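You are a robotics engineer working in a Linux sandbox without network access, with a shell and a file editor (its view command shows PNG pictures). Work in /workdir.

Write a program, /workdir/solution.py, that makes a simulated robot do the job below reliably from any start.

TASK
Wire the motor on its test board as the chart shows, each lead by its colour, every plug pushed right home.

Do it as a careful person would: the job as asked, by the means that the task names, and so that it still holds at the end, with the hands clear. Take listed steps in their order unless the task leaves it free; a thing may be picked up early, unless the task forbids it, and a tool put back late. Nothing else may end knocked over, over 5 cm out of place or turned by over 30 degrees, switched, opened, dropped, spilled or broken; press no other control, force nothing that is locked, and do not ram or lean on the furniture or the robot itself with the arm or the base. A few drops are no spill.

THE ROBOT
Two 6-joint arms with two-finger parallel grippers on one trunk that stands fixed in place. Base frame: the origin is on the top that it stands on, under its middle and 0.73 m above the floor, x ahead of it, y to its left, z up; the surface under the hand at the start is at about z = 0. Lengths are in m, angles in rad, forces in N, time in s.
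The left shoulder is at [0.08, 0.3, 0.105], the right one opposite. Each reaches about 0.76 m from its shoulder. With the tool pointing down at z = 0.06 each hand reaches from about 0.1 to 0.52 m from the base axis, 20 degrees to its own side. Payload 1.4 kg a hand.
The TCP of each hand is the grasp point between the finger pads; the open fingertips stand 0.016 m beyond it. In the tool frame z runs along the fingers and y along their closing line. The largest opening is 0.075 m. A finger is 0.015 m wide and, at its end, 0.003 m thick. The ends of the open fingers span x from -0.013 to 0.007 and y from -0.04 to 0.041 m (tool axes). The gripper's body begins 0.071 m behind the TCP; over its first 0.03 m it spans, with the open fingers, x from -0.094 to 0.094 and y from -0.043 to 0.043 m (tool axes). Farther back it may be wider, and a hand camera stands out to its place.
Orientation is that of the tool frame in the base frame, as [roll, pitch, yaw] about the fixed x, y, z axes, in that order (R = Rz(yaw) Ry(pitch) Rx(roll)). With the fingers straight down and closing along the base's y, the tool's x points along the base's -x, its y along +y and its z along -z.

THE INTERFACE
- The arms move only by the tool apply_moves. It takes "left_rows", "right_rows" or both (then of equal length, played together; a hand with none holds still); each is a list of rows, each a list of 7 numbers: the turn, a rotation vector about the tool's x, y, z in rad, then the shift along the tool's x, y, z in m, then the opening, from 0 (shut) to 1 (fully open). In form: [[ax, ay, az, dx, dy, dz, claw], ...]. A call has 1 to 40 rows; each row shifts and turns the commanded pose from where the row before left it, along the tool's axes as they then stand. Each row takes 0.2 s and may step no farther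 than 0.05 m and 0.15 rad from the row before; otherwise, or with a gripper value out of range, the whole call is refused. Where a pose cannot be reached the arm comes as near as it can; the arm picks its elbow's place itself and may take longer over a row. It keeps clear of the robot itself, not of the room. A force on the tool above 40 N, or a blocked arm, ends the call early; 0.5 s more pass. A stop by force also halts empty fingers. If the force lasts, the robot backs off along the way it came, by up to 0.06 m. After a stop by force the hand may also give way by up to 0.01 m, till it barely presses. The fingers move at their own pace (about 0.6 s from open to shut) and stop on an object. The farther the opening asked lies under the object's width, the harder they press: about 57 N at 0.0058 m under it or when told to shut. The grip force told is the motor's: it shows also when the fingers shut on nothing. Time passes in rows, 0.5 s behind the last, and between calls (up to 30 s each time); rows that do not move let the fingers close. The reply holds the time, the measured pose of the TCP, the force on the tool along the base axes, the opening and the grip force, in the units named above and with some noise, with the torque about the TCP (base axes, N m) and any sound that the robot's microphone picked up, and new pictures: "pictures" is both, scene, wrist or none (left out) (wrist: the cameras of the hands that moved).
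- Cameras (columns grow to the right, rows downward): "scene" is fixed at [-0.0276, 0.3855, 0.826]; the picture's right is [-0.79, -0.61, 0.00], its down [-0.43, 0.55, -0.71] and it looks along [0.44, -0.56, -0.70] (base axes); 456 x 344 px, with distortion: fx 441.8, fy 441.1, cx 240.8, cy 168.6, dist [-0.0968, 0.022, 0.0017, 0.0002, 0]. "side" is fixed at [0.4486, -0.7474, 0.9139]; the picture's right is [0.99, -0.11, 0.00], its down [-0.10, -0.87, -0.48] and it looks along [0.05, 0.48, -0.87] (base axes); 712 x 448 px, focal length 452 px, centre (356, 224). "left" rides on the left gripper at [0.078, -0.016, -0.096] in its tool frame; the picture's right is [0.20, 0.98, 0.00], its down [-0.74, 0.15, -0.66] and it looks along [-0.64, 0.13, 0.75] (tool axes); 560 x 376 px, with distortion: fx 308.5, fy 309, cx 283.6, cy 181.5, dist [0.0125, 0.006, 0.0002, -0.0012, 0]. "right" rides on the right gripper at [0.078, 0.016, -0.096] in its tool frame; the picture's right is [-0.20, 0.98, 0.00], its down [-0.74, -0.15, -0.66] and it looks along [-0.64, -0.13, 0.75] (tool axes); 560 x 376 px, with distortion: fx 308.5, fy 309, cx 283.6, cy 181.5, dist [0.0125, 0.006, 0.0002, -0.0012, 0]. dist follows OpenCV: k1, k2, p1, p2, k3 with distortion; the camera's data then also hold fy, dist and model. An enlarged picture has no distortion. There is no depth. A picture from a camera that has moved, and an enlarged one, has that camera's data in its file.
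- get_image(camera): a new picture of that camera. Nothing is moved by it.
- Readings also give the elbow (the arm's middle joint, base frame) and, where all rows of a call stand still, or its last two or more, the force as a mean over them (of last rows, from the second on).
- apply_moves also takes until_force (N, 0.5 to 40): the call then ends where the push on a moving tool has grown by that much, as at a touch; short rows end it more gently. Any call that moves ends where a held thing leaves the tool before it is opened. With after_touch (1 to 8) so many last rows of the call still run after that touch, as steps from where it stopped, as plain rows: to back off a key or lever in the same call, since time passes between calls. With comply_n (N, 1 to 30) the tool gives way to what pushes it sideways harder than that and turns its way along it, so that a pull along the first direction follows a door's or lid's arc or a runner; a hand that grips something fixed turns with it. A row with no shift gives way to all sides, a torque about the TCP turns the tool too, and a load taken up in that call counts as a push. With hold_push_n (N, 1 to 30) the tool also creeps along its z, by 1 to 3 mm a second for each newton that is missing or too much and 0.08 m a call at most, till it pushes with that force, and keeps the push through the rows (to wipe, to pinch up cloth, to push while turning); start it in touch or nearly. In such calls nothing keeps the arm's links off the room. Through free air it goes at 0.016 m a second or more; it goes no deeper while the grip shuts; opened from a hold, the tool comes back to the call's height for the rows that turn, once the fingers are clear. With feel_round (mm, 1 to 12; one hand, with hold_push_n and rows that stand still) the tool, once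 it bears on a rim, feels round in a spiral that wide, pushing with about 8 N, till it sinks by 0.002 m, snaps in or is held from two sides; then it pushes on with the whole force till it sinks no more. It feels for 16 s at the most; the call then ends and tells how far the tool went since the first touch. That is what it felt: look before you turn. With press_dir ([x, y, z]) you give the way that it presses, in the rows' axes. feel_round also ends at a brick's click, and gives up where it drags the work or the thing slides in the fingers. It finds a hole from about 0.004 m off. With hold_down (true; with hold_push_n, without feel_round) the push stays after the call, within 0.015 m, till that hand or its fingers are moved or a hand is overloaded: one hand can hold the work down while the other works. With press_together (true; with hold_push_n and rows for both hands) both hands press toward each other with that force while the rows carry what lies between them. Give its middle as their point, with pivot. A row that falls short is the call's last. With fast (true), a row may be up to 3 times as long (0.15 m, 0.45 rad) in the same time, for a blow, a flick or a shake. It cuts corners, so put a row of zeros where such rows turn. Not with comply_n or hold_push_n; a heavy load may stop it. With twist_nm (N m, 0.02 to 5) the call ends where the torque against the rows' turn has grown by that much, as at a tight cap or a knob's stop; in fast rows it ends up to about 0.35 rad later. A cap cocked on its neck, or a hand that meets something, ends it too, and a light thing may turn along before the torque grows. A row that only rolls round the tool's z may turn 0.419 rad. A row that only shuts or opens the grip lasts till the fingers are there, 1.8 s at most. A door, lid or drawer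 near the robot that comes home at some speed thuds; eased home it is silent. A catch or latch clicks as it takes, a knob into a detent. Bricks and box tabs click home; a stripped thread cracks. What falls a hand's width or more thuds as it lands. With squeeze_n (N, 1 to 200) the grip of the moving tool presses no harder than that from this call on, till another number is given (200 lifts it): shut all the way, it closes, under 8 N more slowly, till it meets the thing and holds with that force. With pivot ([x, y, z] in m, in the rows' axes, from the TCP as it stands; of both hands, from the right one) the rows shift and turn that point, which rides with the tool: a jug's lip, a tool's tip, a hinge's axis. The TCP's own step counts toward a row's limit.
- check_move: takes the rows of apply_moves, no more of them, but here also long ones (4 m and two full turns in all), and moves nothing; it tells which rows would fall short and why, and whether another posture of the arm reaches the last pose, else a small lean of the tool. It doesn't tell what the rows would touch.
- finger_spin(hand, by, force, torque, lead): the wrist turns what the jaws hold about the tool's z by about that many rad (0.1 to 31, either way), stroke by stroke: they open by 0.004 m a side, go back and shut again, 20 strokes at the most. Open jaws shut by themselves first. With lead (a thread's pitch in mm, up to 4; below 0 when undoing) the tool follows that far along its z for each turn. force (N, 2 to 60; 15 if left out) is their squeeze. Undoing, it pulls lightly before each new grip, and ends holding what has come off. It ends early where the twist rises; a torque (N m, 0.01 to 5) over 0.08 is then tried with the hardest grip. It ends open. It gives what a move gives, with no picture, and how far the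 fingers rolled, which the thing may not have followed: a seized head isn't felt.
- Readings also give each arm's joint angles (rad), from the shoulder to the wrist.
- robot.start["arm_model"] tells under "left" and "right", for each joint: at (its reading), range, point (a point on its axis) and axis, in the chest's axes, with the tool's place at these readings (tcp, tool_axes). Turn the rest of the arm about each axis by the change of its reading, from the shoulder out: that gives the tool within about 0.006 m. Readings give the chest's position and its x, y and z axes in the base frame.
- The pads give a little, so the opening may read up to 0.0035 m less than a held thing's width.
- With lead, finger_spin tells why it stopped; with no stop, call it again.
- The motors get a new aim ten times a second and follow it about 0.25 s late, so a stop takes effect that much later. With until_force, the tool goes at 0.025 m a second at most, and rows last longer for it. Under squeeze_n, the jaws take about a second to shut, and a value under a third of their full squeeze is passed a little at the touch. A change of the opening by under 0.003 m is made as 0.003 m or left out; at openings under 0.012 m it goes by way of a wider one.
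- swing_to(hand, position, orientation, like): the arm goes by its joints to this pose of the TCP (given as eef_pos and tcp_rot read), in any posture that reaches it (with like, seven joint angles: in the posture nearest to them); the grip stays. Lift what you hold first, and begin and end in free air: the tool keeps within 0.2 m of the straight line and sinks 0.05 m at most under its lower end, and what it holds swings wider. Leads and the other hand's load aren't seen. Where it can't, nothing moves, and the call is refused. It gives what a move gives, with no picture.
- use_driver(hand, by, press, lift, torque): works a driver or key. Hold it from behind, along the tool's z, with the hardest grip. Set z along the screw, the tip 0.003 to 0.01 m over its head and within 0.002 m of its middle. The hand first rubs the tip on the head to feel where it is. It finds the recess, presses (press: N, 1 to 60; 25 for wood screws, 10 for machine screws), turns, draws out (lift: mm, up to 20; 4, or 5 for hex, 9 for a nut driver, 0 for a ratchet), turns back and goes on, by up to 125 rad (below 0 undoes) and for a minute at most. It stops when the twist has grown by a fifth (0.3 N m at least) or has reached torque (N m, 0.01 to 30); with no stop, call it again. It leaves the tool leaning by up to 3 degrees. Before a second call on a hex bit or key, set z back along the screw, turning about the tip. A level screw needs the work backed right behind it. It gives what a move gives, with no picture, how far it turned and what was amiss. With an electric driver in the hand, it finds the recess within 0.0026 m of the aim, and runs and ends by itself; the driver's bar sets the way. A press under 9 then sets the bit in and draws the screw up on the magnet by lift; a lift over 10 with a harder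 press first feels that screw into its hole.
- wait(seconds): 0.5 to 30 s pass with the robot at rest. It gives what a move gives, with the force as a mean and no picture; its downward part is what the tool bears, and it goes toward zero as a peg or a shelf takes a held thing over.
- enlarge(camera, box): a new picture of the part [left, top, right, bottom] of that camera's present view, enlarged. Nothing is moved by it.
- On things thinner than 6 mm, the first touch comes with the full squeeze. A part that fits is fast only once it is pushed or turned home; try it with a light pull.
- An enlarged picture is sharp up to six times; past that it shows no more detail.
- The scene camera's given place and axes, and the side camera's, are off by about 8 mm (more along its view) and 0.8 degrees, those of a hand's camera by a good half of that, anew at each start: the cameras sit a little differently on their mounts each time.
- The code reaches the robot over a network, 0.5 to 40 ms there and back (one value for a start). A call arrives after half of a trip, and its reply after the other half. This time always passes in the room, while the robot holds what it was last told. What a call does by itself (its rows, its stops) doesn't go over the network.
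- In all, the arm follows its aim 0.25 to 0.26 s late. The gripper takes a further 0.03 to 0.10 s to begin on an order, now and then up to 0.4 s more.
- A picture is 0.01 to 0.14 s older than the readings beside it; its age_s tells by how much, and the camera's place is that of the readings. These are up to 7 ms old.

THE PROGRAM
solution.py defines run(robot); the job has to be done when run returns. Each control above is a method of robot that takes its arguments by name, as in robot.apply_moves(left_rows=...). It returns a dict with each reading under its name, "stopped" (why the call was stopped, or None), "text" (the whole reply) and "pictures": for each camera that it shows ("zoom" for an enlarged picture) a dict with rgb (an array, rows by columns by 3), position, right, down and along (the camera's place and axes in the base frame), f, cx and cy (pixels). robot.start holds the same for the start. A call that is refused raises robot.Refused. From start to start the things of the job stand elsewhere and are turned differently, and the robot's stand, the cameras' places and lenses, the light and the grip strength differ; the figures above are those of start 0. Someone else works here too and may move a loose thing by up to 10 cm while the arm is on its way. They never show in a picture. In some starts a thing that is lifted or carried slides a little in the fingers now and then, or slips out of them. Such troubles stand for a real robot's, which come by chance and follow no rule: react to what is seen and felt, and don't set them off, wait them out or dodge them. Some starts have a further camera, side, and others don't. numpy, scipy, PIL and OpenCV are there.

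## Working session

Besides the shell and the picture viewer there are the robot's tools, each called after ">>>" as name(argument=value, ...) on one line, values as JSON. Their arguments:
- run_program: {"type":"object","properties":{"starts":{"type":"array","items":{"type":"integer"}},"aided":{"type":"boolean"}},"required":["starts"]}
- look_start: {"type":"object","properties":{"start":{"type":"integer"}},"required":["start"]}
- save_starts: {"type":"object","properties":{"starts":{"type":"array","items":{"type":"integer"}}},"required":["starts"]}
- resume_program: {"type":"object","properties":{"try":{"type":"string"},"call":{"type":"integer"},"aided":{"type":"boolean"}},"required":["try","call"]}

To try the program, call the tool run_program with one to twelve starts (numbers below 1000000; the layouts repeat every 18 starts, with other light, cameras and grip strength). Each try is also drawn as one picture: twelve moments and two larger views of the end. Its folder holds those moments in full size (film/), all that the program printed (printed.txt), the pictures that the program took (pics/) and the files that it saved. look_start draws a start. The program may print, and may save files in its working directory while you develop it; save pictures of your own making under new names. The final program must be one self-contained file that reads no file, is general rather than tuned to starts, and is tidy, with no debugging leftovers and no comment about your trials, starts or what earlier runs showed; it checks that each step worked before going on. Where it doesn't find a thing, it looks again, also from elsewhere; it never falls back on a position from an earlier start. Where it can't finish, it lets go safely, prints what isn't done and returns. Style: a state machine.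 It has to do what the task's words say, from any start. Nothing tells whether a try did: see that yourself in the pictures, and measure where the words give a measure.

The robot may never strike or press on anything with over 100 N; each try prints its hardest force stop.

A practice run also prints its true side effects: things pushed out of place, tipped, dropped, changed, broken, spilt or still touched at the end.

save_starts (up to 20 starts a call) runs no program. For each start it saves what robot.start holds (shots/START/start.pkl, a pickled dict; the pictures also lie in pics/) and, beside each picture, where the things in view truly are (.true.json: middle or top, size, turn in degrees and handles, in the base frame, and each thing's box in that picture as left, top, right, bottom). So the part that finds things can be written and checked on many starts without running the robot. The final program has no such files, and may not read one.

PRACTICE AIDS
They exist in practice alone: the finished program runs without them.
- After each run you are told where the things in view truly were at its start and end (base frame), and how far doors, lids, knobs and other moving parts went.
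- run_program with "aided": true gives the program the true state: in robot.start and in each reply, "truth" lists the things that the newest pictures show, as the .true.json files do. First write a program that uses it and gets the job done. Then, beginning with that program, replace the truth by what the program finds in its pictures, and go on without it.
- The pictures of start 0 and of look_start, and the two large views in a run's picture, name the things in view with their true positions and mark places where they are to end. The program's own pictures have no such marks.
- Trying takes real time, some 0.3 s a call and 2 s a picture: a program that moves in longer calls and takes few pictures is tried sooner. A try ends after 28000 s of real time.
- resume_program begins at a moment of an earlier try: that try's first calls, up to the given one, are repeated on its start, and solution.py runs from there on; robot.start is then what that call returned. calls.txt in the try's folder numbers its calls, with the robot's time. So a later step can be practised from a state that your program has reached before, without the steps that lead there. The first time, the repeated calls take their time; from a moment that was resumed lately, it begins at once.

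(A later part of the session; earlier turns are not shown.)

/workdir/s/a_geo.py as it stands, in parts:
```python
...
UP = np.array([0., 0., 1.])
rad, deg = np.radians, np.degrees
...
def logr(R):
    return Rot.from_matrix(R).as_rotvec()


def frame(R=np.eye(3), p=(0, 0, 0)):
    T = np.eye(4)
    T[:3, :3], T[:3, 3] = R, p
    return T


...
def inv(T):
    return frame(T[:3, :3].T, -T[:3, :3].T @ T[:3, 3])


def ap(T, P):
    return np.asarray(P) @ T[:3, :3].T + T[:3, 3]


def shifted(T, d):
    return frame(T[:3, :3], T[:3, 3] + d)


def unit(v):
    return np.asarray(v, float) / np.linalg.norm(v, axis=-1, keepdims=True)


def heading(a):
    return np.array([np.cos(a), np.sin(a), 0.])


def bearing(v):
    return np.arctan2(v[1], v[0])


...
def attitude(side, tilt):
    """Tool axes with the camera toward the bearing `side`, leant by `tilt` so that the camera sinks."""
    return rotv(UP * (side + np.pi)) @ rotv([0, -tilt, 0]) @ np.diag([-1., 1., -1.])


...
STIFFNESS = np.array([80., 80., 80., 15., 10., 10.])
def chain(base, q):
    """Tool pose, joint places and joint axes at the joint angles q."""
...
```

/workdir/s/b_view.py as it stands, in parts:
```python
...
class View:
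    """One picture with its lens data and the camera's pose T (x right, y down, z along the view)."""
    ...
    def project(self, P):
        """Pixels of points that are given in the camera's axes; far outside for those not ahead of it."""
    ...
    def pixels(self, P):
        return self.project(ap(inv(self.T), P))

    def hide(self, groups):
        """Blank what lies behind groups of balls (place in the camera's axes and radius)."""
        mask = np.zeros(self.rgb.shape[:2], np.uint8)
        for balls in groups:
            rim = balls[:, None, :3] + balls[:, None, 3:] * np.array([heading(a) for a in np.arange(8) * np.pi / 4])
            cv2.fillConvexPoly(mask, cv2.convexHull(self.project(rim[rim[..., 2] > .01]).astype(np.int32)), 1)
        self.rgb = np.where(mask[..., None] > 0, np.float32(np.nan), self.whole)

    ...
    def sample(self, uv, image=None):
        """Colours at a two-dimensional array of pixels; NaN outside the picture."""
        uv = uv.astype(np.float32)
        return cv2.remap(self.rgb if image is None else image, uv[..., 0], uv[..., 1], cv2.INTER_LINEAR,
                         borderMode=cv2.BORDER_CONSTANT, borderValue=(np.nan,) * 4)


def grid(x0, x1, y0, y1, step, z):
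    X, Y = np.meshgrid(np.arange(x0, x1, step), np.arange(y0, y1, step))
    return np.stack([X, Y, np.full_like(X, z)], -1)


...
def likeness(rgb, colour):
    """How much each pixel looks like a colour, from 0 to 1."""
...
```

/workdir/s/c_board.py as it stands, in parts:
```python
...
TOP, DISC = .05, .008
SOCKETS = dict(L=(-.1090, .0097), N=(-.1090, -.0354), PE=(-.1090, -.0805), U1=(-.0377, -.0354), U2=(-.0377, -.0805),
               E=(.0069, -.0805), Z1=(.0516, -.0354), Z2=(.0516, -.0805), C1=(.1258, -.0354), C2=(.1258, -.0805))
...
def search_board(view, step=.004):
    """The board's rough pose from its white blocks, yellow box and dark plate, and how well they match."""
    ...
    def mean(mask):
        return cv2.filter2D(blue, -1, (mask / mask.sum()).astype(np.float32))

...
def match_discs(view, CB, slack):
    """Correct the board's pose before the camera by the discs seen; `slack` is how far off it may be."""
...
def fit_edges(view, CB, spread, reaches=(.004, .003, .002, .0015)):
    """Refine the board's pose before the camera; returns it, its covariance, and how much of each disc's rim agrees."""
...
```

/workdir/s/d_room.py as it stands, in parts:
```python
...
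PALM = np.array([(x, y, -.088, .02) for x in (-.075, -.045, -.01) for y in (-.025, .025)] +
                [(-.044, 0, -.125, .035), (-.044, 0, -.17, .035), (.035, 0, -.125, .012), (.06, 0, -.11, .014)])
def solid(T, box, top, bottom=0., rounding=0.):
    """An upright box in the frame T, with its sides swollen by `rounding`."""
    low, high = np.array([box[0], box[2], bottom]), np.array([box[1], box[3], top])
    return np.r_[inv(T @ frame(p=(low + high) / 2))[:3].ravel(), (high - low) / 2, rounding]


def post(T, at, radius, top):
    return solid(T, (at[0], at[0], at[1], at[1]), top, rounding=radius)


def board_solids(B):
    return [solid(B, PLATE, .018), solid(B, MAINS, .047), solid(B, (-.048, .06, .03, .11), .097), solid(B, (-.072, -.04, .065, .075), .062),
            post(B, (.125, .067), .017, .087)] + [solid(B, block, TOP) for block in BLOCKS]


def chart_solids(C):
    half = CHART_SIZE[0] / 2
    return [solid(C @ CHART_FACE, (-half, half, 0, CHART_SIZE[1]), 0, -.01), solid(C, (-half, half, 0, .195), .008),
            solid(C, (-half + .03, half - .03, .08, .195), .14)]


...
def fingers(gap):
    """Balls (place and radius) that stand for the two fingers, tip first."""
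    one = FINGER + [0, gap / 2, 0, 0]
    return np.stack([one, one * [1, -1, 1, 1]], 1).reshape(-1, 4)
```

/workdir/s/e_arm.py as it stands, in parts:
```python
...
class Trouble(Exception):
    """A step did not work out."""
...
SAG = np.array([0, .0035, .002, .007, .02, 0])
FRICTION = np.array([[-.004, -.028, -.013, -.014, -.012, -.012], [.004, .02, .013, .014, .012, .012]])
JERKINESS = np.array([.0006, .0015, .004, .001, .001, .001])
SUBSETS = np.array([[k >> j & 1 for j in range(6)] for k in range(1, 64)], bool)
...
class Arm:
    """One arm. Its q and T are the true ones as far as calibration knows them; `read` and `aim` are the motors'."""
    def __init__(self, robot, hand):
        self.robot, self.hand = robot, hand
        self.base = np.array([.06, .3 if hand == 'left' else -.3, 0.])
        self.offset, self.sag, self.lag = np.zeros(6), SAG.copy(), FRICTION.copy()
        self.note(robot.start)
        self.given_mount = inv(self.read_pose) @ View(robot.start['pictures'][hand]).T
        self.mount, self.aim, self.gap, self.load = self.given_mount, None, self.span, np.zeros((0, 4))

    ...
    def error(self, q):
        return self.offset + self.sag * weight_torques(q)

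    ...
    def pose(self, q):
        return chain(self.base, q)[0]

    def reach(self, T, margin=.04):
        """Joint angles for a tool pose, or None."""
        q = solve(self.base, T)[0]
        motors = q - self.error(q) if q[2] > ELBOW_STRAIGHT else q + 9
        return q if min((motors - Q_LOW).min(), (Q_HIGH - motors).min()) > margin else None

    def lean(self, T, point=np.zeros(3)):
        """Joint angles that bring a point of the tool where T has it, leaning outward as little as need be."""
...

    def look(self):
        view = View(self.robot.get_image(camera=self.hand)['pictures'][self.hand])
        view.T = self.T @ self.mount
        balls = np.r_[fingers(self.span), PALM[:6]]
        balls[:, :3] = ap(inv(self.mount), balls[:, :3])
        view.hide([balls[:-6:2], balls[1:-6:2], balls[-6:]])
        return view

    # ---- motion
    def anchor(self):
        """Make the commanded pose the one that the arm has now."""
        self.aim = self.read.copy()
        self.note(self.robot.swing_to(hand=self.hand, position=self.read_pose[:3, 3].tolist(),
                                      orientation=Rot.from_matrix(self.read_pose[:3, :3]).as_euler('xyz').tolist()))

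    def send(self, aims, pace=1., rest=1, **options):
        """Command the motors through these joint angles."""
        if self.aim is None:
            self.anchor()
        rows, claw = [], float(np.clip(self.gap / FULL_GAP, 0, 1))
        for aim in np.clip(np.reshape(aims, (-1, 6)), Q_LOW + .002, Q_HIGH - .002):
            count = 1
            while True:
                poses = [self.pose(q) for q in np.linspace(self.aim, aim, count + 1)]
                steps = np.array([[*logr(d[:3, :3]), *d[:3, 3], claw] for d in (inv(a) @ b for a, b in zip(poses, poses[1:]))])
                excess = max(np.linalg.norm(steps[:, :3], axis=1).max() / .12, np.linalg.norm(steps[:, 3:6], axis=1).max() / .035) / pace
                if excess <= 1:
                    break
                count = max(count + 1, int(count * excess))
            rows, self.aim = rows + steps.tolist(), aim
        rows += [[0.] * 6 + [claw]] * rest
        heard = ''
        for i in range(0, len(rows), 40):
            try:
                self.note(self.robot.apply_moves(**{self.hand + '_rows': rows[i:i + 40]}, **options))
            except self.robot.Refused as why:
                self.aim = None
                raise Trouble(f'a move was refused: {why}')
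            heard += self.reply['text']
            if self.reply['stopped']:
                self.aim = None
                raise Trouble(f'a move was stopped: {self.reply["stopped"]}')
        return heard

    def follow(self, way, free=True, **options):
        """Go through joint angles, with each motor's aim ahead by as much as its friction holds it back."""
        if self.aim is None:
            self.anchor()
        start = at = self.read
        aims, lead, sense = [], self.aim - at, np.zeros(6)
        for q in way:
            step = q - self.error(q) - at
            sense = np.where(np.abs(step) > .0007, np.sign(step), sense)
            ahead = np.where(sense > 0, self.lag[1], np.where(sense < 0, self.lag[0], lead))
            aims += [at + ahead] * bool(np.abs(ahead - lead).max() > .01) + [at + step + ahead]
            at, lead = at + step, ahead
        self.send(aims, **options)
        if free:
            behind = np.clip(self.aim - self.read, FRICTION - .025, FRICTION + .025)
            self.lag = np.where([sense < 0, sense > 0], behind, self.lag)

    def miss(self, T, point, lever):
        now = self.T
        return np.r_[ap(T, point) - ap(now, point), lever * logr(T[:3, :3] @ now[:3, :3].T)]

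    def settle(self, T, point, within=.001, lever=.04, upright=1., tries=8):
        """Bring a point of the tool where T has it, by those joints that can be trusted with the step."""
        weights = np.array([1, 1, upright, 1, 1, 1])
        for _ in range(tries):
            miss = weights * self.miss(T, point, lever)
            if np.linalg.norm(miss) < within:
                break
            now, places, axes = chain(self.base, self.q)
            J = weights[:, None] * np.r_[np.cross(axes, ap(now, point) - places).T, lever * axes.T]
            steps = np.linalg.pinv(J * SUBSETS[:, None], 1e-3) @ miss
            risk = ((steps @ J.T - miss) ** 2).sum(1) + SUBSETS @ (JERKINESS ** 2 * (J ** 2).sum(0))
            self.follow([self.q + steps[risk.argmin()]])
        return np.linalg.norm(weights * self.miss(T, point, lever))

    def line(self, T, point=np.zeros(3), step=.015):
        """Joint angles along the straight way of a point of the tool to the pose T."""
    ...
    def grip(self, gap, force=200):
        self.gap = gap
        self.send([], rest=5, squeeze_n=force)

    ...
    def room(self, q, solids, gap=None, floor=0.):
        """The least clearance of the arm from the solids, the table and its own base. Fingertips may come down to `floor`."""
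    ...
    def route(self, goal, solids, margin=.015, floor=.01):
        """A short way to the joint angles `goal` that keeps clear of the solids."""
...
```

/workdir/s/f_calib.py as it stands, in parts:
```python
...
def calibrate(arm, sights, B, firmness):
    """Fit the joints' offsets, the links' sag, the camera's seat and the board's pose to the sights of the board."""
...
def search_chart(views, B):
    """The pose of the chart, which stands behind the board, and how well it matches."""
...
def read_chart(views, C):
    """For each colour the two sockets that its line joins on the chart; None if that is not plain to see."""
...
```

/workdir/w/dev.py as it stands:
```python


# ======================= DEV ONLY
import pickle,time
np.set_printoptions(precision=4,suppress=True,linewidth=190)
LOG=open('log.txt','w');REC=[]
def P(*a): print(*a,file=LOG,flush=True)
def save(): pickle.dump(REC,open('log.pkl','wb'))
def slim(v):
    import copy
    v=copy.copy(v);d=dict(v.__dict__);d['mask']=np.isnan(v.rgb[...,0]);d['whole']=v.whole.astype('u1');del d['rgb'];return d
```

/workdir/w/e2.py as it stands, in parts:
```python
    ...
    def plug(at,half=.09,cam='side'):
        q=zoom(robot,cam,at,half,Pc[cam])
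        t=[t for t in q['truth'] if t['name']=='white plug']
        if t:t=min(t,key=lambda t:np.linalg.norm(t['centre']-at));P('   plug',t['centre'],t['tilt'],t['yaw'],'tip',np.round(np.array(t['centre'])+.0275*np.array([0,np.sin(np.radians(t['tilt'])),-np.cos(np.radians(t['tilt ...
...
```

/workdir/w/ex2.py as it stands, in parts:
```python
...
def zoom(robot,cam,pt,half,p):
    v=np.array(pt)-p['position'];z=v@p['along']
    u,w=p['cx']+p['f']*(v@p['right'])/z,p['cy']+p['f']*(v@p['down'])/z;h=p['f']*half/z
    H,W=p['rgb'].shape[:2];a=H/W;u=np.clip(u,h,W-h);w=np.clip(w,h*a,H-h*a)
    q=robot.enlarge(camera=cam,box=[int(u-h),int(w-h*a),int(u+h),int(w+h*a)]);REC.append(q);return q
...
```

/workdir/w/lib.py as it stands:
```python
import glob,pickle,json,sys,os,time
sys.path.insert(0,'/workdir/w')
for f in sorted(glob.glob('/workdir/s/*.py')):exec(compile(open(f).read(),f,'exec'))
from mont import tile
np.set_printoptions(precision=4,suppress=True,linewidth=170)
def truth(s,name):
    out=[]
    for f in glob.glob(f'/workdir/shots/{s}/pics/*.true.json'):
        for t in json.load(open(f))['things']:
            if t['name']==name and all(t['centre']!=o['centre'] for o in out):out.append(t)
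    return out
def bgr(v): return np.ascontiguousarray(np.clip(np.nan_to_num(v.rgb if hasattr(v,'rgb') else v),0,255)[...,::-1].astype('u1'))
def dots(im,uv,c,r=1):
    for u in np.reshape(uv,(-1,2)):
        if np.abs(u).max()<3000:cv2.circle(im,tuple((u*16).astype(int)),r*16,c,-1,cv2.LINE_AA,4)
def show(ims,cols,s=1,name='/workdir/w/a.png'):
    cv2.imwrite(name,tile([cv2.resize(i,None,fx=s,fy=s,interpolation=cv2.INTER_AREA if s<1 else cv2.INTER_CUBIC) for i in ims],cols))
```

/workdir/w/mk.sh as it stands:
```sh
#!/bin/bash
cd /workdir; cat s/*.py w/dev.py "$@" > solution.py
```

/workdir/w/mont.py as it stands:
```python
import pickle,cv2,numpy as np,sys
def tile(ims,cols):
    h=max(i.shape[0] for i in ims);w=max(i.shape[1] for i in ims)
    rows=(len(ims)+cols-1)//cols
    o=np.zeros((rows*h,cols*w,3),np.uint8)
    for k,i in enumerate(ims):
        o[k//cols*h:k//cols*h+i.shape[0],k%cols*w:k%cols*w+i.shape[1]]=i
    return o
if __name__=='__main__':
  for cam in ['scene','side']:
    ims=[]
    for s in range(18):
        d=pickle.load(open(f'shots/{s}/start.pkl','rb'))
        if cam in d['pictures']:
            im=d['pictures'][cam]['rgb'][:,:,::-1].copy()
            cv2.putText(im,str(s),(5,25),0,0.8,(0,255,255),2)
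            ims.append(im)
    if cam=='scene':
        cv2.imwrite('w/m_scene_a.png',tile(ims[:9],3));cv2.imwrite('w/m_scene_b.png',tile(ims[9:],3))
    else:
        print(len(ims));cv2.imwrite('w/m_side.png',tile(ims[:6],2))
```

>>> run_program(starts=[13])

```text
start 13: the program ran to its end; ended at 180 s after 226 calls; force stops 0; side effects: none; picture: runs/020_start13/film.png
truly, at the start (base frame, m): brown lead middle [0.406, -0.268, 0.002]; brown plug middle [0.396, -0.154, 0.006], turned 2.0 degrees; brown plug middle [0.432, -0.157, 0.006], turned -2.0 degrees; blue lead middle [0.194, -0.201, 0.003]; blue plug middle [0.134, -0.103, 0.006], turned 23.0 degrees; blue plug middle [0.167, -0.09, 0.006], turned 21.0 degrees; green lead middle [0.532, -0.261, 0.002]; green plug middle [0.486, -0.156, 0.006], turned 21.0 degrees; green plug middle [0.52, -0.147, 0.006], turned 17.0 degrees; red lead middle [0.359, -0.196, 0.002]; red plug middle [0.343, -0.082, 0.006], turned 62.0 degrees; red plug middle [0.379, -0.083, 0.006], turned 173.0 degrees; white lead middle [0.239, -0.214, 0.003]; white plug middle [0.227, -0.1, 0.006], turned 1.0 degrees; white plug middle [0.262, -0.102, 0.006], turned -3.0 degrees; motor test board middle [0.292, 0.136, 0.048], turned -90.0 degrees
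truly, at the end (base frame, m): brown lead middle [0.406, -0.268, 0.002]; brown plug middle [0.396, -0.154, 0.006], turned 2.0 degrees; brown plug middle [0.432, -0.157, 0.006], turned -2.0 degrees; blue lead middle [0.194, -0.201, 0.003]; blue plug middle [0.134, -0.103, 0.006], turned 23.0 degrees; blue plug middle [0.167, -0.09, 0.006], turned 21.0 degrees; green lead middle [0.532, -0.261, 0.002]; green plug middle [0.486, -0.156, 0.006], turned 21.0 degrees; green plug middle [0.52, -0.147, 0.006], turned 17.0 degrees; red lead middle [0.359, -0.196, 0.002]; red plug middle [0.343, -0.082, 0.006], turned 62.0 degrees; red plug middle [0.379, -0.083, 0.006], turned 173.0 degrees; white lead middle [0.239, -0.214, 0.003]; white plug middle [0.227, -0.1, 0.006], turned 1.0 degrees; white plug middle [0.262, -0.102, 0.006], turned -3.0 degrees; motor test board middle [0.292, 0.136, 0.048], turned -90.0 degrees
```

```bash
cd /workdir; cat $(ls -d runs/* | tail -1)/log.txt
```

```text
   7  135 -107  269 -226  -92  |     3   11  -16   23  -27  -15 |    3   12  -15   10  -14  -11 |    3   12  -15   10  -14  -11 |    3   11  -14   10  -14  -11
 190 -162  122 -553  530  138  |     2   -5   -3  -13   21   10 |    3   -6   -3  -13   16   11 |    3   -6   -3  -13   16   11 |    3   -6   -3  -13   16   10
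-299  114  -74  256 -743 -162  |    -5   10  -19   26  -34  -16 |   -6    5  -17   19  -15  -12 |   -5    4  -16   19  -15  -11 |   -5    4  -16   19  -15  -11
 -76 -158  134 -104  421  693  |    -4  -14   10  -17   20   31 |   -4  -14   10  -13   10   13 |   -4  -14   10  -13   10   13 |   -4  -14   10  -13   10   13
 270   94  -71   87 -118 -389  |     5   16  -19   16  -21  -23 |    4   15  -18   13  -15  -11 |    4   15  -18   12  -15  -11 |    4   17  -20   15  -15  -11
 -89  -61    8  100  181  -21  |    -3  -16   -7   19   30  -12 |   -2  -17   -4   11   14   -8 |   -2  -17   -4   11   14   -8 |   -3  -17   -4   11   14   -8
 -95   41  -16 -143   11  -26  |    -8   14  -18  -27   14  -13 |   -7   13  -19   -6   14  -13 |   -7   13  -18   -7   14  -13 |   -7   13  -18   -7   14  -13
 111  -27   38   89  -52  -40  |     4  -10   15   22  -20  -13 |    3  -11   16   16  -13   -7 |    3  -11   15   17  -13   -7 |    3  -11   15   17  -13   -7
0 0/5 2/5 0/7 -1/10 4/8 0/10 4/8 0/10 3/8 0/10 1/11 2/11 5/8 1/9 1/10 0/12 0/10 0/7 -1/7 -1/5 0/3 -2/4 0/2 0/0 -1/-2 0/-3 0/-5 -4/-3 -4/-1 0/-3 0/-5 -4/-3
1 0/-5 0/0 -1/5 0/9 2/12 2/15 5/14 1/17 13/9 4/9 0/14 7/11 4/12 10/6 0/10 10/4 0/0 1/-6 -1/-10 -2/-13 0/-17 0/-22 0/-26 -3/-27 -7/-25 0/-30 -11/-24 -1/-27 -11/-21 -3/-22 -1/-26 -12/-18
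2 0/7 1/10 2/12 3/13 6/12 8/8 6/7 3/9 7/6 1/9 3/11 6/9 4/10 4/11 7/8 1/11 0/7 0/2 0/-2 -1/-6 -1/-10 -3/-12 -3/-13 -3/-15 -8/-11 -3/-13 -7/-10 -1/-14 -11/-7 -1/-11 -3/-13 -5/-12
3 0/4 -2/10 2/13 3/14 1/18 12/11 0/15 5/14 3/16 8/13 2/15 8/11 3/13 0/18 5/17 3/19 6/9 0/4 0/-1 -1/-5 0/-9 -7/-7 -2/-9 -5/-9 0/-13 -6/-12 -4/-12 0/-17 -3/-19 -16/-7 -4/-8 0/-12
4 1/-2 0/3 2/5 0/9 5/9 0/14 5/14 3/16 4/16 7/14 5/13 3/15 6/13 5/13 5/12 4/12 2/6 0/1 -2/-2 0/-6 -3/-8 -2/-11 0/-15 -7/-13 -3/-14 0/-19 -11/-12 0/-17 -8/-13 -2/-16 0/-20 -11/-13
5 -1/7 0/12 2/15 2/17 1/20 6/19 3/20 6/18 7/16 4/17 6/15 5/15 6/14 2/17 2/20 4/20 0/15 -1/12 -1/8 0/4 0/-1 -1/-4 0/-9 -7/-6 -2/-8 -7/-5 -2/-8 0/-13 -7/-10 -7/-8 -3/-9 -6/-8
```

```bash
cd /workdir; python3 - <<'E'
p='s/e_arm.py';s=open(p).read()
s=s.replace("FRICTION = np.array([[-.004, -.028, -.013, -.014, -.012, -.012], [.004, .02, .013, .014, .012, .012]])","FRICTION = np.array([[-.004, -.018, -.014, -.011, -.013, -.011], [.005, .012, .01, .013, .013, .013]])")
s=s.replace("JERKINESS = np.array([.0006, .0015, .004, .001, .001, .001])","JERKINESS = np.array([.0012, .004, .003, .0025, .002, .002])")
a=s.index("    def follow(");b=s.index("    def miss(")
s=s[:a]+'''    def follow(self, way, push=None, point=np.zeros(3), **options):
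        """Go through joint angles, with each motor's aim ahead by as much as its friction holds it back.

        `push` gives for each of them a force that the arm's springs are to put on `point` of the tool."""
        if self.aim is None:
            self.anchor()
        start = at = self.read
        aims, lead, sense = [], self.aim - at - self.spring, np.zeros(6)
        lead = np.clip(lead, self.lag[0] - .015, self.lag[1] + .015)
        for q, force in zip(way, np.broadcast_to(np.zeros(3) if push is None else push, (len(way), 3))):
            step = q - self.error(q) - at
            sense = np.where(np.abs(step) > .001, np.sign(step), sense)
            ahead = np.where(sense > 0, self.lag[1], np.where(sense < 0, self.lag[0], lead))
            ahead = np.where((np.abs(step) < .015) & (sense * lead > sense * ahead), lead, ahead)
            aims += [at + ahead + self.spring] * bool(np.abs(ahead - lead).max() > .01)
            T, places, axes = chain(self.base, q)
            self.spring = np.cross(axes, ap(T, point) - places) @ force / STIFFNESS
            at, lead = at + step, ahead
            aims.append(at + lead + self.spring)
        heard = self.send(aims, **options)
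        if push is None:
            behind = np.clip(self.aim - self.read, FRICTION - .012, FRICTION + .012)
            self.lag += .3 * (behind - self.lag) * [sense < 0, sense > 0] * (np.abs(self.read - start) > .01)
        return heard

'''+s[b:]
s=s.replace("def send(self, aims, pace=1., rest=1, **options):","def send(self, aims, pace=1., rest=2, **options):")
s=s.replace("self.aim = self.read.copy()\n","self.aim, self.spring = self.read.copy(), np.zeros(6)\n")
s=s.replace("self.follow([self.q + steps[risk.argmin()]])","self.follow([self.q + steps[risk.argmin()]], rest=1)")
s=s.replace("self.offset, self.sag, self.lag = np.zeros(6), SAG.copy(), FRICTION.copy()","self.offset, self.sag, self.lag, self.spring = np.zeros(6), SAG, FRICTION.copy(), np.zeros(6)")
a=s.index("    def look(");b=s.index("    # ---- motion")
s=s[:a]+'''    def look(self, at=None, width=.09):
        """A picture of the hand's camera, enlarged round the point `at` of the tool if one is given."""
        if at is None:
            view = View(self.robot.get_image(camera=self.hand)['pictures'][self.hand])
        else:
            P = ap(inv(self.mount), at)
            half = self.lens.size / self.lens.size[0] * self.lens.f[0] * width / P[2] / 2
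            half *= min(1, (self.lens.size / half).min() / 2)
            middle = np.clip(self.lens.project(P), half, self.lens.size - half)
            view = View(self.robot.enlarge(camera=self.hand, box=np.r_[middle - half, middle + half].astype(int).tolist())['pictures']['zoom'])
        view.T = self.T @ self.mount
        balls = np.r_[fingers(self.span), PALM[:6]]
        balls[:, :3] = ap(inv(self.mount), balls[:, :3])
        view.hide([balls[:-6:2], balls[1:-6:2], balls[-6:]])
        return view

'''+s[b:]
s=s.replace("        self.given_mount = inv(self.read_pose) @ View(robot.start['pictures'][hand]).T\n","        self.lens = View(robot.start['pictures'][hand])\n        self.given_mount = inv(self.read_pose) @ self.lens.T\n")
open(p,'w').write(s)
E
python3 - <<'E'
import json,glob
for f in sorted(glob.glob('/workdir/runs/0*/pics/*zoom.json')):
    j=json.load(open(f))
    if j['position'][2]<.5:print(f,j);break
else:print('no wrist zoom yet')
E
cat > s/g_plugs.py <<'E'


# --------------------------------------------------------------- the plugs
PIN, BODY_END, PLUG_END, PIN_RADIUS, BODY_RADIUS = .0165, .0465, .055, .002, .006
MIDDLE = (PIN + BODY_END) / 2


def spots(along, across):
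    return np.array([(a, b) for a in along for b in across], np.float32)


# A lying plug from above, in mm from its body's middle toward the pin: (seen as gold, points, weight).
PLUG_PATTERN = [(False, spots([-12, -8, -4, 0, 4, 8, 12], [-4, 0, 4]), 1.), (False, spots([-18, -21, -25, -29], [0]), .4),
                (True, spots([20, 23, 26], [0]), .5), (False, spots([18, 20], [-4.5, 4.5]), -.6),
                (False, spots([-20, -24], [-5.5, 5.5]), -.4), (False, spots([-10, -3, 4, 11], [-8.5, 8.5]), -.6)]


class Plug:
    """A plug by its pin's tip and its direction toward that tip."""

    def __init__(self, tip, axis, score=0.):
        self.tip, self.axis, self.score = np.asarray(tip, float), unit(axis), score

    def at(self, back):
        return self.tip - np.multiply.outer(back, self.axis)

    def moved(self, T):
        return Plug(ap(T, self.tip), T[:3, :3] @ self.axis, self.score)


def find_lying(view, colour, centre, reach, height=BODY_RADIUS):
    """Plugs of a colour that lie level at a height, within `reach` of `centre`; the best match first."""
    G = grid(centre[0] - reach, centre[0] + reach, centre[1] - reach, centre[1] + reach, .001, height)
    top = view.sample(view.pixels(G))
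    maps = likeness(top, colour), likeness(top, 'gold')
    depth = cv2.distanceTransform((cv2.GaussianBlur(maps[0], (0, 0), 1) > .5).astype(np.uint8), cv2.DIST_L2, 3)
    rows, columns = np.nonzero((depth >= 3.5) & (depth < 14) & (depth > ndi.maximum_filter(depth, 5) - 1.5))
    rows, columns = rows[::1 + len(rows) // 6000], columns[::1 + len(rows) // 6000]
    if not len(rows):
        return []
    x, y = np.float32([columns, rows])[..., None]
    angles = rad(np.arange(0, 360, 5))
    scores = np.transpose([sum(weight * cv2.remap(maps[gold], x + p[:, 0] * c - p[:, 1] * s, y + p[:, 0] * s + p[:, 1] * c, cv2.INTER_LINEAR).mean(1)
                               for gold, p, weight in PLUG_PATTERN) for c, s in np.float32([np.cos(angles), np.sin(angles)]).T])
    best, plugs = scores.max(1), []
    for i in np.argsort(-best):
        if best[i] < .8 or len(plugs) == 4:
            break
        middle, axis = G[rows[i], columns[i]], heading(angles[scores[i].argmax()])
        if all(np.linalg.norm(middle - plug.at(np.linspace(0, .07, 15)), axis=1).min() > .009 for plug in plugs):
            plugs.append(Plug(middle + MIDDLE * axis, axis, best[i]))
    return plugs
E
cat > w/x3.py <<'E'
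def aim_camera(arm,target,side,tilt,distance,up=(-.4,0,.92)):
    R=attitude(side,tilt);return frame(R,target-distance*(R@unit(up))-R@arm.mount[:3,3])
def tru(r,name): return [t for t in r.get('truth',[]) if t['name']==name]
class X:
  def solids(s,other=None,C=True):
    other=other or s.o
    return np.array([post(np.eye(4),(.02,0),.045,1.)]+board_solids(s.B)+([solid(s.B,(-.28,.28,.125,.45),.28)] if s.C is None else chart_solids(s.C))+[solid(frame(p=b[:3]),(-b[3],b[3],-b[3],b[3]),b[3],-b[3]) for b in other.balls(other.q,.075)[0][-9:]]+[post(np.eye(4),other.base,.07,.17)]+[post(s.B,SOCKETS[k],.006,.095) for k in s.seated])
  def __init__(s,robot):
    s.robot=robot;arms=[Arm(robot,h) for h in('left','right')];s.C=None;s.seated=[]
    score,s.B=search_board(View(robot.start['pictures']['scene']));B=s.B
    s.w,s.o=w,o=sorted(arms,key=lambda a:np.linalg.norm(a.base-B[:3,3]))
    if ap(inv(B),o.T[:3,3])[0]>0:
        q=np.array([o.q[0],-.55,.35,1.,0,0]);o.follow(o.route(q,s.solids(w)));q[0]=np.sign(o.base[1])*.6;o.follow([q])
    rng=np.random.default_rng(0);sights=[];views=[];B0=B
    for n in range(10):
        S=s.solids();cands=[]
        for _ in range(400):
            side=bearing(w.base-B[:3,3])+rng.uniform(-1.7,1.7)
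            T=aim_camera(w,ap(B,[rng.uniform(-.1,.12),rng.uniform(-.1,-.03),TOP]),side,rng.uniform(0,.7),rng.uniform(.19,.42) if n>1 else rng.uniform(.28,.42))
            q=w.reach(T,.1)
            if q is not None and w.room(q,S,floor=.08)>(.03 if n<2 else .02):cands.append(q)
        q=max(cands,key=lambda q:min([np.linalg.norm((q-x[0])*[2,1,1,1,2,1]) for x in sights]+[9])-.5*np.linalg.norm(q-w.q))
        w.follow(w.route(q,S,.03 if n<2 else .015,.06),rest=4);v=w.look();views.append((w.read,v))
        CB=match_discs(v,inv(v.T)@B,.06 if len(sights)<3 else .025)
        if CB is None:P('  nomatch');continue
        CB,cov,rims=fit_edges(v,CB,.01)
        if (rims>.6).sum()<3:P('  few',rims);continue
        D=v.T@CB@inv(B);sights.append((w.read,v,CB,cov));B,rms,tips=calibrate(w,sights,B0,.015);s.B=B
        P('  pred',len(cands),(ap(D,B[:3,3])-B[:3,3])*1000,deg(logr(D[:3,:3])),round(rms,2),tips)
    P('off',deg(w.offset),'sag',w.sag*1000,'mount',(inv(w.given_mount)@w.mount)[:3,3],'B',B[:2,3],deg(bearing(B[:,0])))
    for r,v in views:v.T=w.pose(r+w.error(r+w.offset))@w.mount
    vs=[v for _,v in views];score,s.C=search_chart(vs,B);P('chart',score,ap(s.C,[0,.0965,0]),deg(bearing(s.C[:,0])),read_chart(vs,s.C))
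    REC.append(dict(tag='cal',views=[slim(v) for v in vs],B=B,C=s.C,hand=w.hand,offset=w.offset,sag=w.sag,mount=w.mount,given=w.given_mount))
  def shot(s,tag,**k):
    w=s.w;v=w.look();z=w.look(np.array([.012,0,.022]),.1);REC.append(dict(tag=tag,v=slim(v),z=slim(z),mount=w.mount,T=w.T,span=w.span,B=s.B,truth=s.robot.get_image(camera='scene').get('truth'),**k));return v
  def pick(s,colour,near):
    w=s.w;S=s.solids();plug=near;G=np.array([0,0,.010])
    for h in(.07,.025):
        best=None
        for tilt in rad(np.arange(0,31,3)):
            R=attitude(bearing(plug.axis),tilt);T=frame(R,plug.at(.036)-R@[.004,0,.010]);q=w.reach(T)
            if q is not None and w.room(q,S,.03,-.01)>.002:break
        else:raise Trouble('no grasp')
        w.gap=.03;q=w.lean(shifted(T,UP*h));w.follow(w.route(q,S) if h>.05 else w.line(shifted(T,UP*h)),rest=3)
        v=w.look();c=find_lying(v,colour,plug.at(MIDDLE),.12);plug=min(c,key=lambda p:np.linalg.norm(p.tip-plug.tip));P('lying',deg(tilt),plug.at(.0275),deg(bearing(plug.axis)),plug.score)
    R=attitude(bearing(plug.axis),tilt);T=frame(R,plug.at(.036)-R@[.004,0,.010])
    P('settle',w.settle(shifted(T,UP*.012),G,.002,upright=.5))
    w.follow(w.line(shifted(T,-UP*.002),step=.005),push=[0,0,-2.],pace=.3);P('down',w.miss(T,G,57)*[1000,1000,1000,1,1,1],w.reply[w.hand+'_contact_force'])
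    w.grip(0);held=plug.moved(inv(w.T));P('gap',w.span,w.squeeze,w.miss(T,G,57)*[1000,1000,1000,1,1,1],held.tip,held.axis)
    w.follow(w.line(shifted(w.T,UP*.05)),pace=.5);s.shot('picked',colour=colour,held=(held.tip,held.axis))
    a=np.arctan2(held.axis[0],held.axis[2]);return Plug(held.tip*[1,0,1],[np.sin(a),0,np.cos(a)])
  def pivot(s,held,colour,Y=.014):
    w=s.w;S=s.solids();B=s.B;n=-B[:3,0];a0=np.arctan2(held.axis[0],held.axis[2]);G=np.array([.004,0,.010]);L=(held.tip-G)@held.axis-PIN_RADIUS
    corner=ap(B,[.165+PIN_RADIUS,Y,PIN_RADIUS])
    def at(theta,tilt,lift=0,back=0):
        R=attitude(bearing(n),tilt);return frame(R,corner+L*(UP*np.cos(theta)-n*np.sin(theta))+UP*lift-n*back-R@G)
    th0=rad(78);t0=max(a0-th0,0);th0=a0-t0
    w.follow(w.route(w.lean(at(th0,t0,.03,.012)),S),pace=.7);w.follow(w.line(at(th0,t0,.003,.008)),pace=.5);P('pre',w.settle(at(th0,t0,.003,.008),held.tip,.002),deg(t0),w.room(w.q,S))
    w.follow(w.line(at(th0,t0,.001,0),step=.004),push=2*n,point=held.tip,pace=.3);P('wall',w.miss(at(th0,t0),G,57)*[1000,1000,1000,1,1,1]);s.shot('wall',colour=colour)
    w.grip(0,3);P('light',w.span,w.squeeze)
    ths=np.linspace(th0,rad(12),13)[1:];ts=np.linspace(t0,rad(5),13)[1:]
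    for k in range(0,12,4):
        way=[w.lean(at(a,b),G) for a,b in zip(ths[k:k+4],ts[k:k+4])]
        w.follow(way,push=[2.5*n-1.*UP*np.cos(a) for a in ths[k:k+4]],point=G,pace=.3);P('arc',w.miss(at(ths[k+3],ts[k+3]),G,57)*[1000,1000,1000,1,1,1],w.span,w.squeeze);s.shot('arc',colour=colour)
    w.grip(0);w.follow(w.line(shifted(w.T,UP*.04-n*.03)),pace=.5);P('gap',w.span);s.shot('pivoted',colour=colour)
    a=rad(20);d=np.array([np.sin(a),0,np.cos(a)]);return Plug(G+d*(L+.002),d)
  def hover(s,held,colour,name):
    w=s.w;S=s.solids();hole=ap(s.B,[*SOCKETS[name],TOP]);a=np.arctan2(held.axis[0],held.axis[2])
    R=attitude(bearing(w.base-hole),a);T=frame(R,hole+UP*.015-R@held.tip)
    w.follow(w.route(w.lean(shifted(T,UP*.04)),S,floor=.04),pace=.7);w.follow(w.line(T),pace=.5,rest=3);s.shot('hover',colour=colour,name=name)
def run(robot):
  try:
    x=X(robot);w=x.w;k=0
    for colour,name in(('white','C2'),('red','C1'),('blue','U2'),('brown','U1')):
        t=min(tru(robot.get_image(camera='scene'),colour+' plug'),key=lambda t:np.linalg.norm(np.array(t['centre'])-w.base));P(t['centre'])
        p=Plug(np.array(t['centre'])-.0275*x.B[:3,0],-x.B[:3,0]);held=x.pick(colour,p);held=x.pivot(held,colour);x.hover(held,colour,name)
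        w.follow(w.line(shifted(w.T,UP*.04)));R=attitude(bearing(w.base-p.tip),.2);w.follow(w.route(w.lean(frame(R,p.at(.06)+UP*.05)),x.solids(),floor=.03));w.grip(.04);w.follow(w.line(shifted(w.T,UP*.06)))
  except Trouble as e:P('TROUBLE',e)
  finally:save()
E
w/mk.sh w/x3.py
```

```text
/workdir/runs/002_start2/pics/001_zoom.json {'position': [0.0749, 0.8184, 0.4181], 'right': [-0.9681, -0.2506, 0.0], 'down': [-0.0867, 0.3348, -0.9383], 'along': [0.2351, -0.9084, -0.3459], 'f': 1102.9, 'cx': 638.0, 'cy': 222.2, 'age_s': 0.05}
```

>>> run_program(starts=[13], aided=true)

```text
start 13: the program ran to its end; ended at 193 s after 165 calls; force stops 0; side effects: none; picture: runs/021_start13/film.png
truly, at the start (base frame, m): brown lead middle [0.406, -0.268, 0.002]; brown plug middle [0.396, -0.154, 0.006], turned 2.0 degrees; brown plug middle [0.432, -0.157, 0.006], turned -2.0 degrees; blue lead middle [0.194, -0.201, 0.003]; blue plug middle [0.134, -0.103, 0.006], turned 23.0 degrees; blue plug middle [0.167, -0.09, 0.006], turned 21.0 degrees; green lead middle [0.532, -0.261, 0.002]; green plug middle [0.486, -0.156, 0.006], turned 21.0 degrees; green plug middle [0.52, -0.147, 0.006], turned 17.0 degrees; red lead middle [0.359, -0.196, 0.002]; red plug middle [0.343, -0.082, 0.006], turned 62.0 degrees; red plug middle [0.379, -0.083, 0.006], turned 173.0 degrees; white lead middle [0.239, -0.214, 0.003]; white plug middle [0.227, -0.1, 0.006], turned 1.0 degrees; white plug middle [0.262, -0.102, 0.006], turned -3.0 degrees; motor test board middle [0.292, 0.136, 0.048], turned -90.0 degrees
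truly, at the end (base frame, m): brown lead middle [0.411, -0.27, 0.002]; brown plug middle [0.401, -0.156, 0.006], turned 0.0 degrees; brown plug middle [0.432, -0.157, 0.006], turned 173.0 degrees; blue lead middle [0.264, -0.106, 0.017]; blue plug middle [0.182, -0.108, 0.006], turned -56.0 degrees; blue plug middle [0.154, -0.091, 0.008], turned -146.0 degrees; green lead middle [0.532, -0.261, 0.002]; green plug middle [0.486, -0.156, 0.006], turned 21.0 degrees; green plug middle [0.52, -0.147, 0.006], turned 17.0 degrees; red lead middle [0.389, -0.175, 0.012]; red plug middle [0.37, -0.075, 0.006], turned 43.0 degrees; red plug middle [0.406, -0.062, 0.006], turned -8.0 degrees; white lead middle [0.295, -0.129, 0.004]; white plug middle [0.19, -0.076, 0.008], turned 134.0 degrees; white plug middle [0.214, -0.054, 0.007], turned -177.0 degrees; motor test board middle [0.292, 0.136, 0.048], turned -90.0 degrees
```

```bash
cd /workdir; cut -c1-200 $(ls -d runs/* | tail -1)/log.txt
```

```text
  pred 6 [  1.9322  -7.2022 -13.5964] [1.2607 2.3029 0.8538] 0.04 False
  pred 10 [ 7.2928  3.9252 -0.6554] [-0.3625  0.5091  0.1884] 0.32 False
  pred 77 [-1.5783  7.1694 -6.3901] [ 0.4684  1.4938 -0.0215] 0.52 False
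  pred 81 [ 1.1637 -2.2867  1.6748] [-0.668  -0.1058 -0.3315] 0.73 False
  nomatch
  pred 79 [ 2.0601 -0.56   -0.8423] [-0.8173  0.0146  0.0438] 0.84 True
  pred 76 [-2.1797  2.1664 -3.3506] [0.6623 0.6164 0.0357] 0.88 True
  pred 88 [-0.1022 -1.2887 -0.5049] [-0.1167  0.0551 -0.0705] 0.83 True
  nomatch
  pred 80 [ 0.2041 -1.3537 -1.2285] [-0.5521  0.1231  0.2124] 0.82 True
off [-0.9103  0.2361 -1.5633 -1.1013 -0.145  -0.3715] sag [ 0.      0.7942  2.9361  9.753   6.1103 -0.0476] mount [ 0.0046 -0.0018 -0.0048] B [0.2975 0.1297] -91.36594352214615
chart 0.8218614041408301 [0.5758 0.1222 0.    ] -89.53247857772752 {'brown': ['L', 'U1'], 'blue': ['N', 'U2'], 'green': ['PE', 'E'], 'red': ['Z1', 'C1'], 'white': ['Z2', 'C2']}
[0.227, -0.1, 0.006]
lying 0.0 [ 0.2283 -0.108   0.006 ] 85.0 1.8707004
lying 0.0 [ 0.2263 -0.107   0.006 ] 85.0 1.8592348
settle 0.0008131985213299764
down [ 0.9352 -2.0004 -2.0164 -0.4081 -0.4679 -0.0691] [0.3, -2.1, 3.0]
gap 0.0105 58.3 [ 0.5188 -1.5604 -1.9464 -0.1707 -0.3188  0.0479] [0.0385 0.0006 0.012 ] [ 1.     -0.0008  0.0025]
pre 0.0009477613350889265 11.856826208928393 0.007088854293260142
wall [-1.9849  0.0477 -1.641  -0.2503  0.7708  0.1188]
light 0.0114 6.0
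arc [-1.5725  1.7512 -1.1667  0.8816  0.1892 -0.1093] 0.0114 6.5
arc [-1.7552  7.6272  2.457   1.6936  0.2431 -0.008 ] 0.0114 6.8
arc [-1.7746  6.1054  0.1492  1.2198  0.424   0.4828] 0.0114 7.0
gap 0.0105
[0.343, -0.082, 0.006]
lying 6.000000000000001 [ 0.3423 -0.089   0.006 ] 85.0 1.7916687
lying 9.0 [ 0.3423 -0.091   0.006 ] 85.0 1.74509
settle 0.0015752952397493642
down [ 2.6888 -2.3466 -0.406  -0.7008 -0.5804 -0.2957] [0.5, -2.5, 4.2]
gap 0.0105 57.8 [ 1.7507 -1.6147 -0.1312 -0.501  -0.2079 -0.3533] [0.0382 0.0021 0.005 ] [ 0.989   0.0062 -0.1481]
pre 0.001282105341351381 20.517350761130146 0.007191450421447636
wall [-1.7433 -0.1268 -0.8646  0.0289  0.3046  0.1005]
light 0.0111 7.5
arc [-2.3013  2.7593  1.3881  1.0585  0.4206 -0.1057] 0.0111 7.0
arc [-2.188   8.3543  0.0532  1.9224  0.442   0.0711] 0.0114 5.7
arc [-3.3151 13.5651 -1.5147  3.1888  0.5658  0.3523] 0.0114 7.0
gap 0.0105
[0.151, -0.071, 0.006]
lying 0.0 [ 0.151 -0.076  0.006] 165.0 1.6767011
lying 0.0 [ 0.154 -0.076  0.006] 165.0 1.8148911
settle 0.0019656195032842294
down [-0.8553 -1.6591 -2.0295  0.0507  0.4125  0.1217] [0.6, 0.5, 7.3]
gap 0.0105 57.9 [-0.1652  1.2002 -1.8752  0.714   0.2796  0.0109] [0.0405 0.0011 0.0115] [ 1.     -0.0002 -0.008 ]
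pre 0.001687893578166219 12.457122963951287 0.007336522977001702
wall [-0.2438  2.5006 -1.9608  0.658   0.2736  0.2192]
light 0.0111 7.5
arc [-0.0046  1.9816 -0.0742  1.0975 -0.1041 -0.3394] 0.0114 6.0
arc [-0.0989  5.3775  2.9801  1.2141  0.2014  0.1118] 0.0114 6.1
arc [-0.137   1.8457 -1.6629  0.8258  0.2614  0.0987] 0.0114 6.2
gap 0.0102
[0.401, -0.156, 0.006]
TROUBLE no grasp
```

```bash
cd /workdir; cat >> w/lib.py <<'E'
def fat(d):
    v=View.__new__(View);v.__dict__.update(d);v.whole=d['whole'].astype('f4');v.rgb=np.where(d['mask'][...,None],np.float32(np.nan),v.whole);return v
def last(): return sorted(glob.glob('/workdir/runs/*'))[-1]
def load(d=None): return pickle.load(open((d or last())+'/log.pkl','rb'))
def label(im,t): cv2.putText(im,str(t),(4,18),0,.6,(0,255,255),2);return im
E
cat > w/t8.py <<'E'
exec(open('w/lib.py').read())
R=load();ims=[]
for r in R[1:]:
    if r['tag'] in('picked','pivoted','hover'):
        z=fat(r['z']);im=bgr(z.whole);im[r['z']['mask']]//=2;ims.append(label(im,r['tag']))
        print(r['tag'],z.size,z.f,[(t['centre'],t['size']) for t in r['truth'] if t['name']==r['colour']+' plug' and t['centre'][2]>.02])
show(ims,3,1)
E
python3 w/t8.py
```

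```text
picked [560 375] [779.6 779.6] [([0.229, -0.102, 0.049], [0.012, 0.012, 0.055])]
pivoted [560 375] [779.6 779.6] [([0.312, -0.07, 0.068], [0.012, 0.012, 0.055])]
hover [560 375] [779.6 779.6] [([0.215, 0.008, 0.087], [0.012, 0.012, 0.055])]
picked [560 375] [779.6 779.6] [([0.342, -0.082, 0.054], [0.012, 0.012, 0.055])]
pivoted [560 375] [779.6 779.6] [([0.311, -0.072, 0.064], [0.012, 0.012, 0.055])]
hover [560 375] [779.6 779.6] [([0.259, 0.006, 0.087], [0.012, 0.012, 0.055])]
picked [560 375] [779.6 779.6] [([0.152, -0.071, 0.054], [0.012, 0.012, 0.055])]
pivoted [560 375] [779.6 779.6] [([0.309, -0.062, 0.067], [0.012, 0.012, 0.055])]
hover [560 375] [779.6 779.6] [([0.213, 0.174, 0.087], [0.012, 0.012, 0.055])]
```

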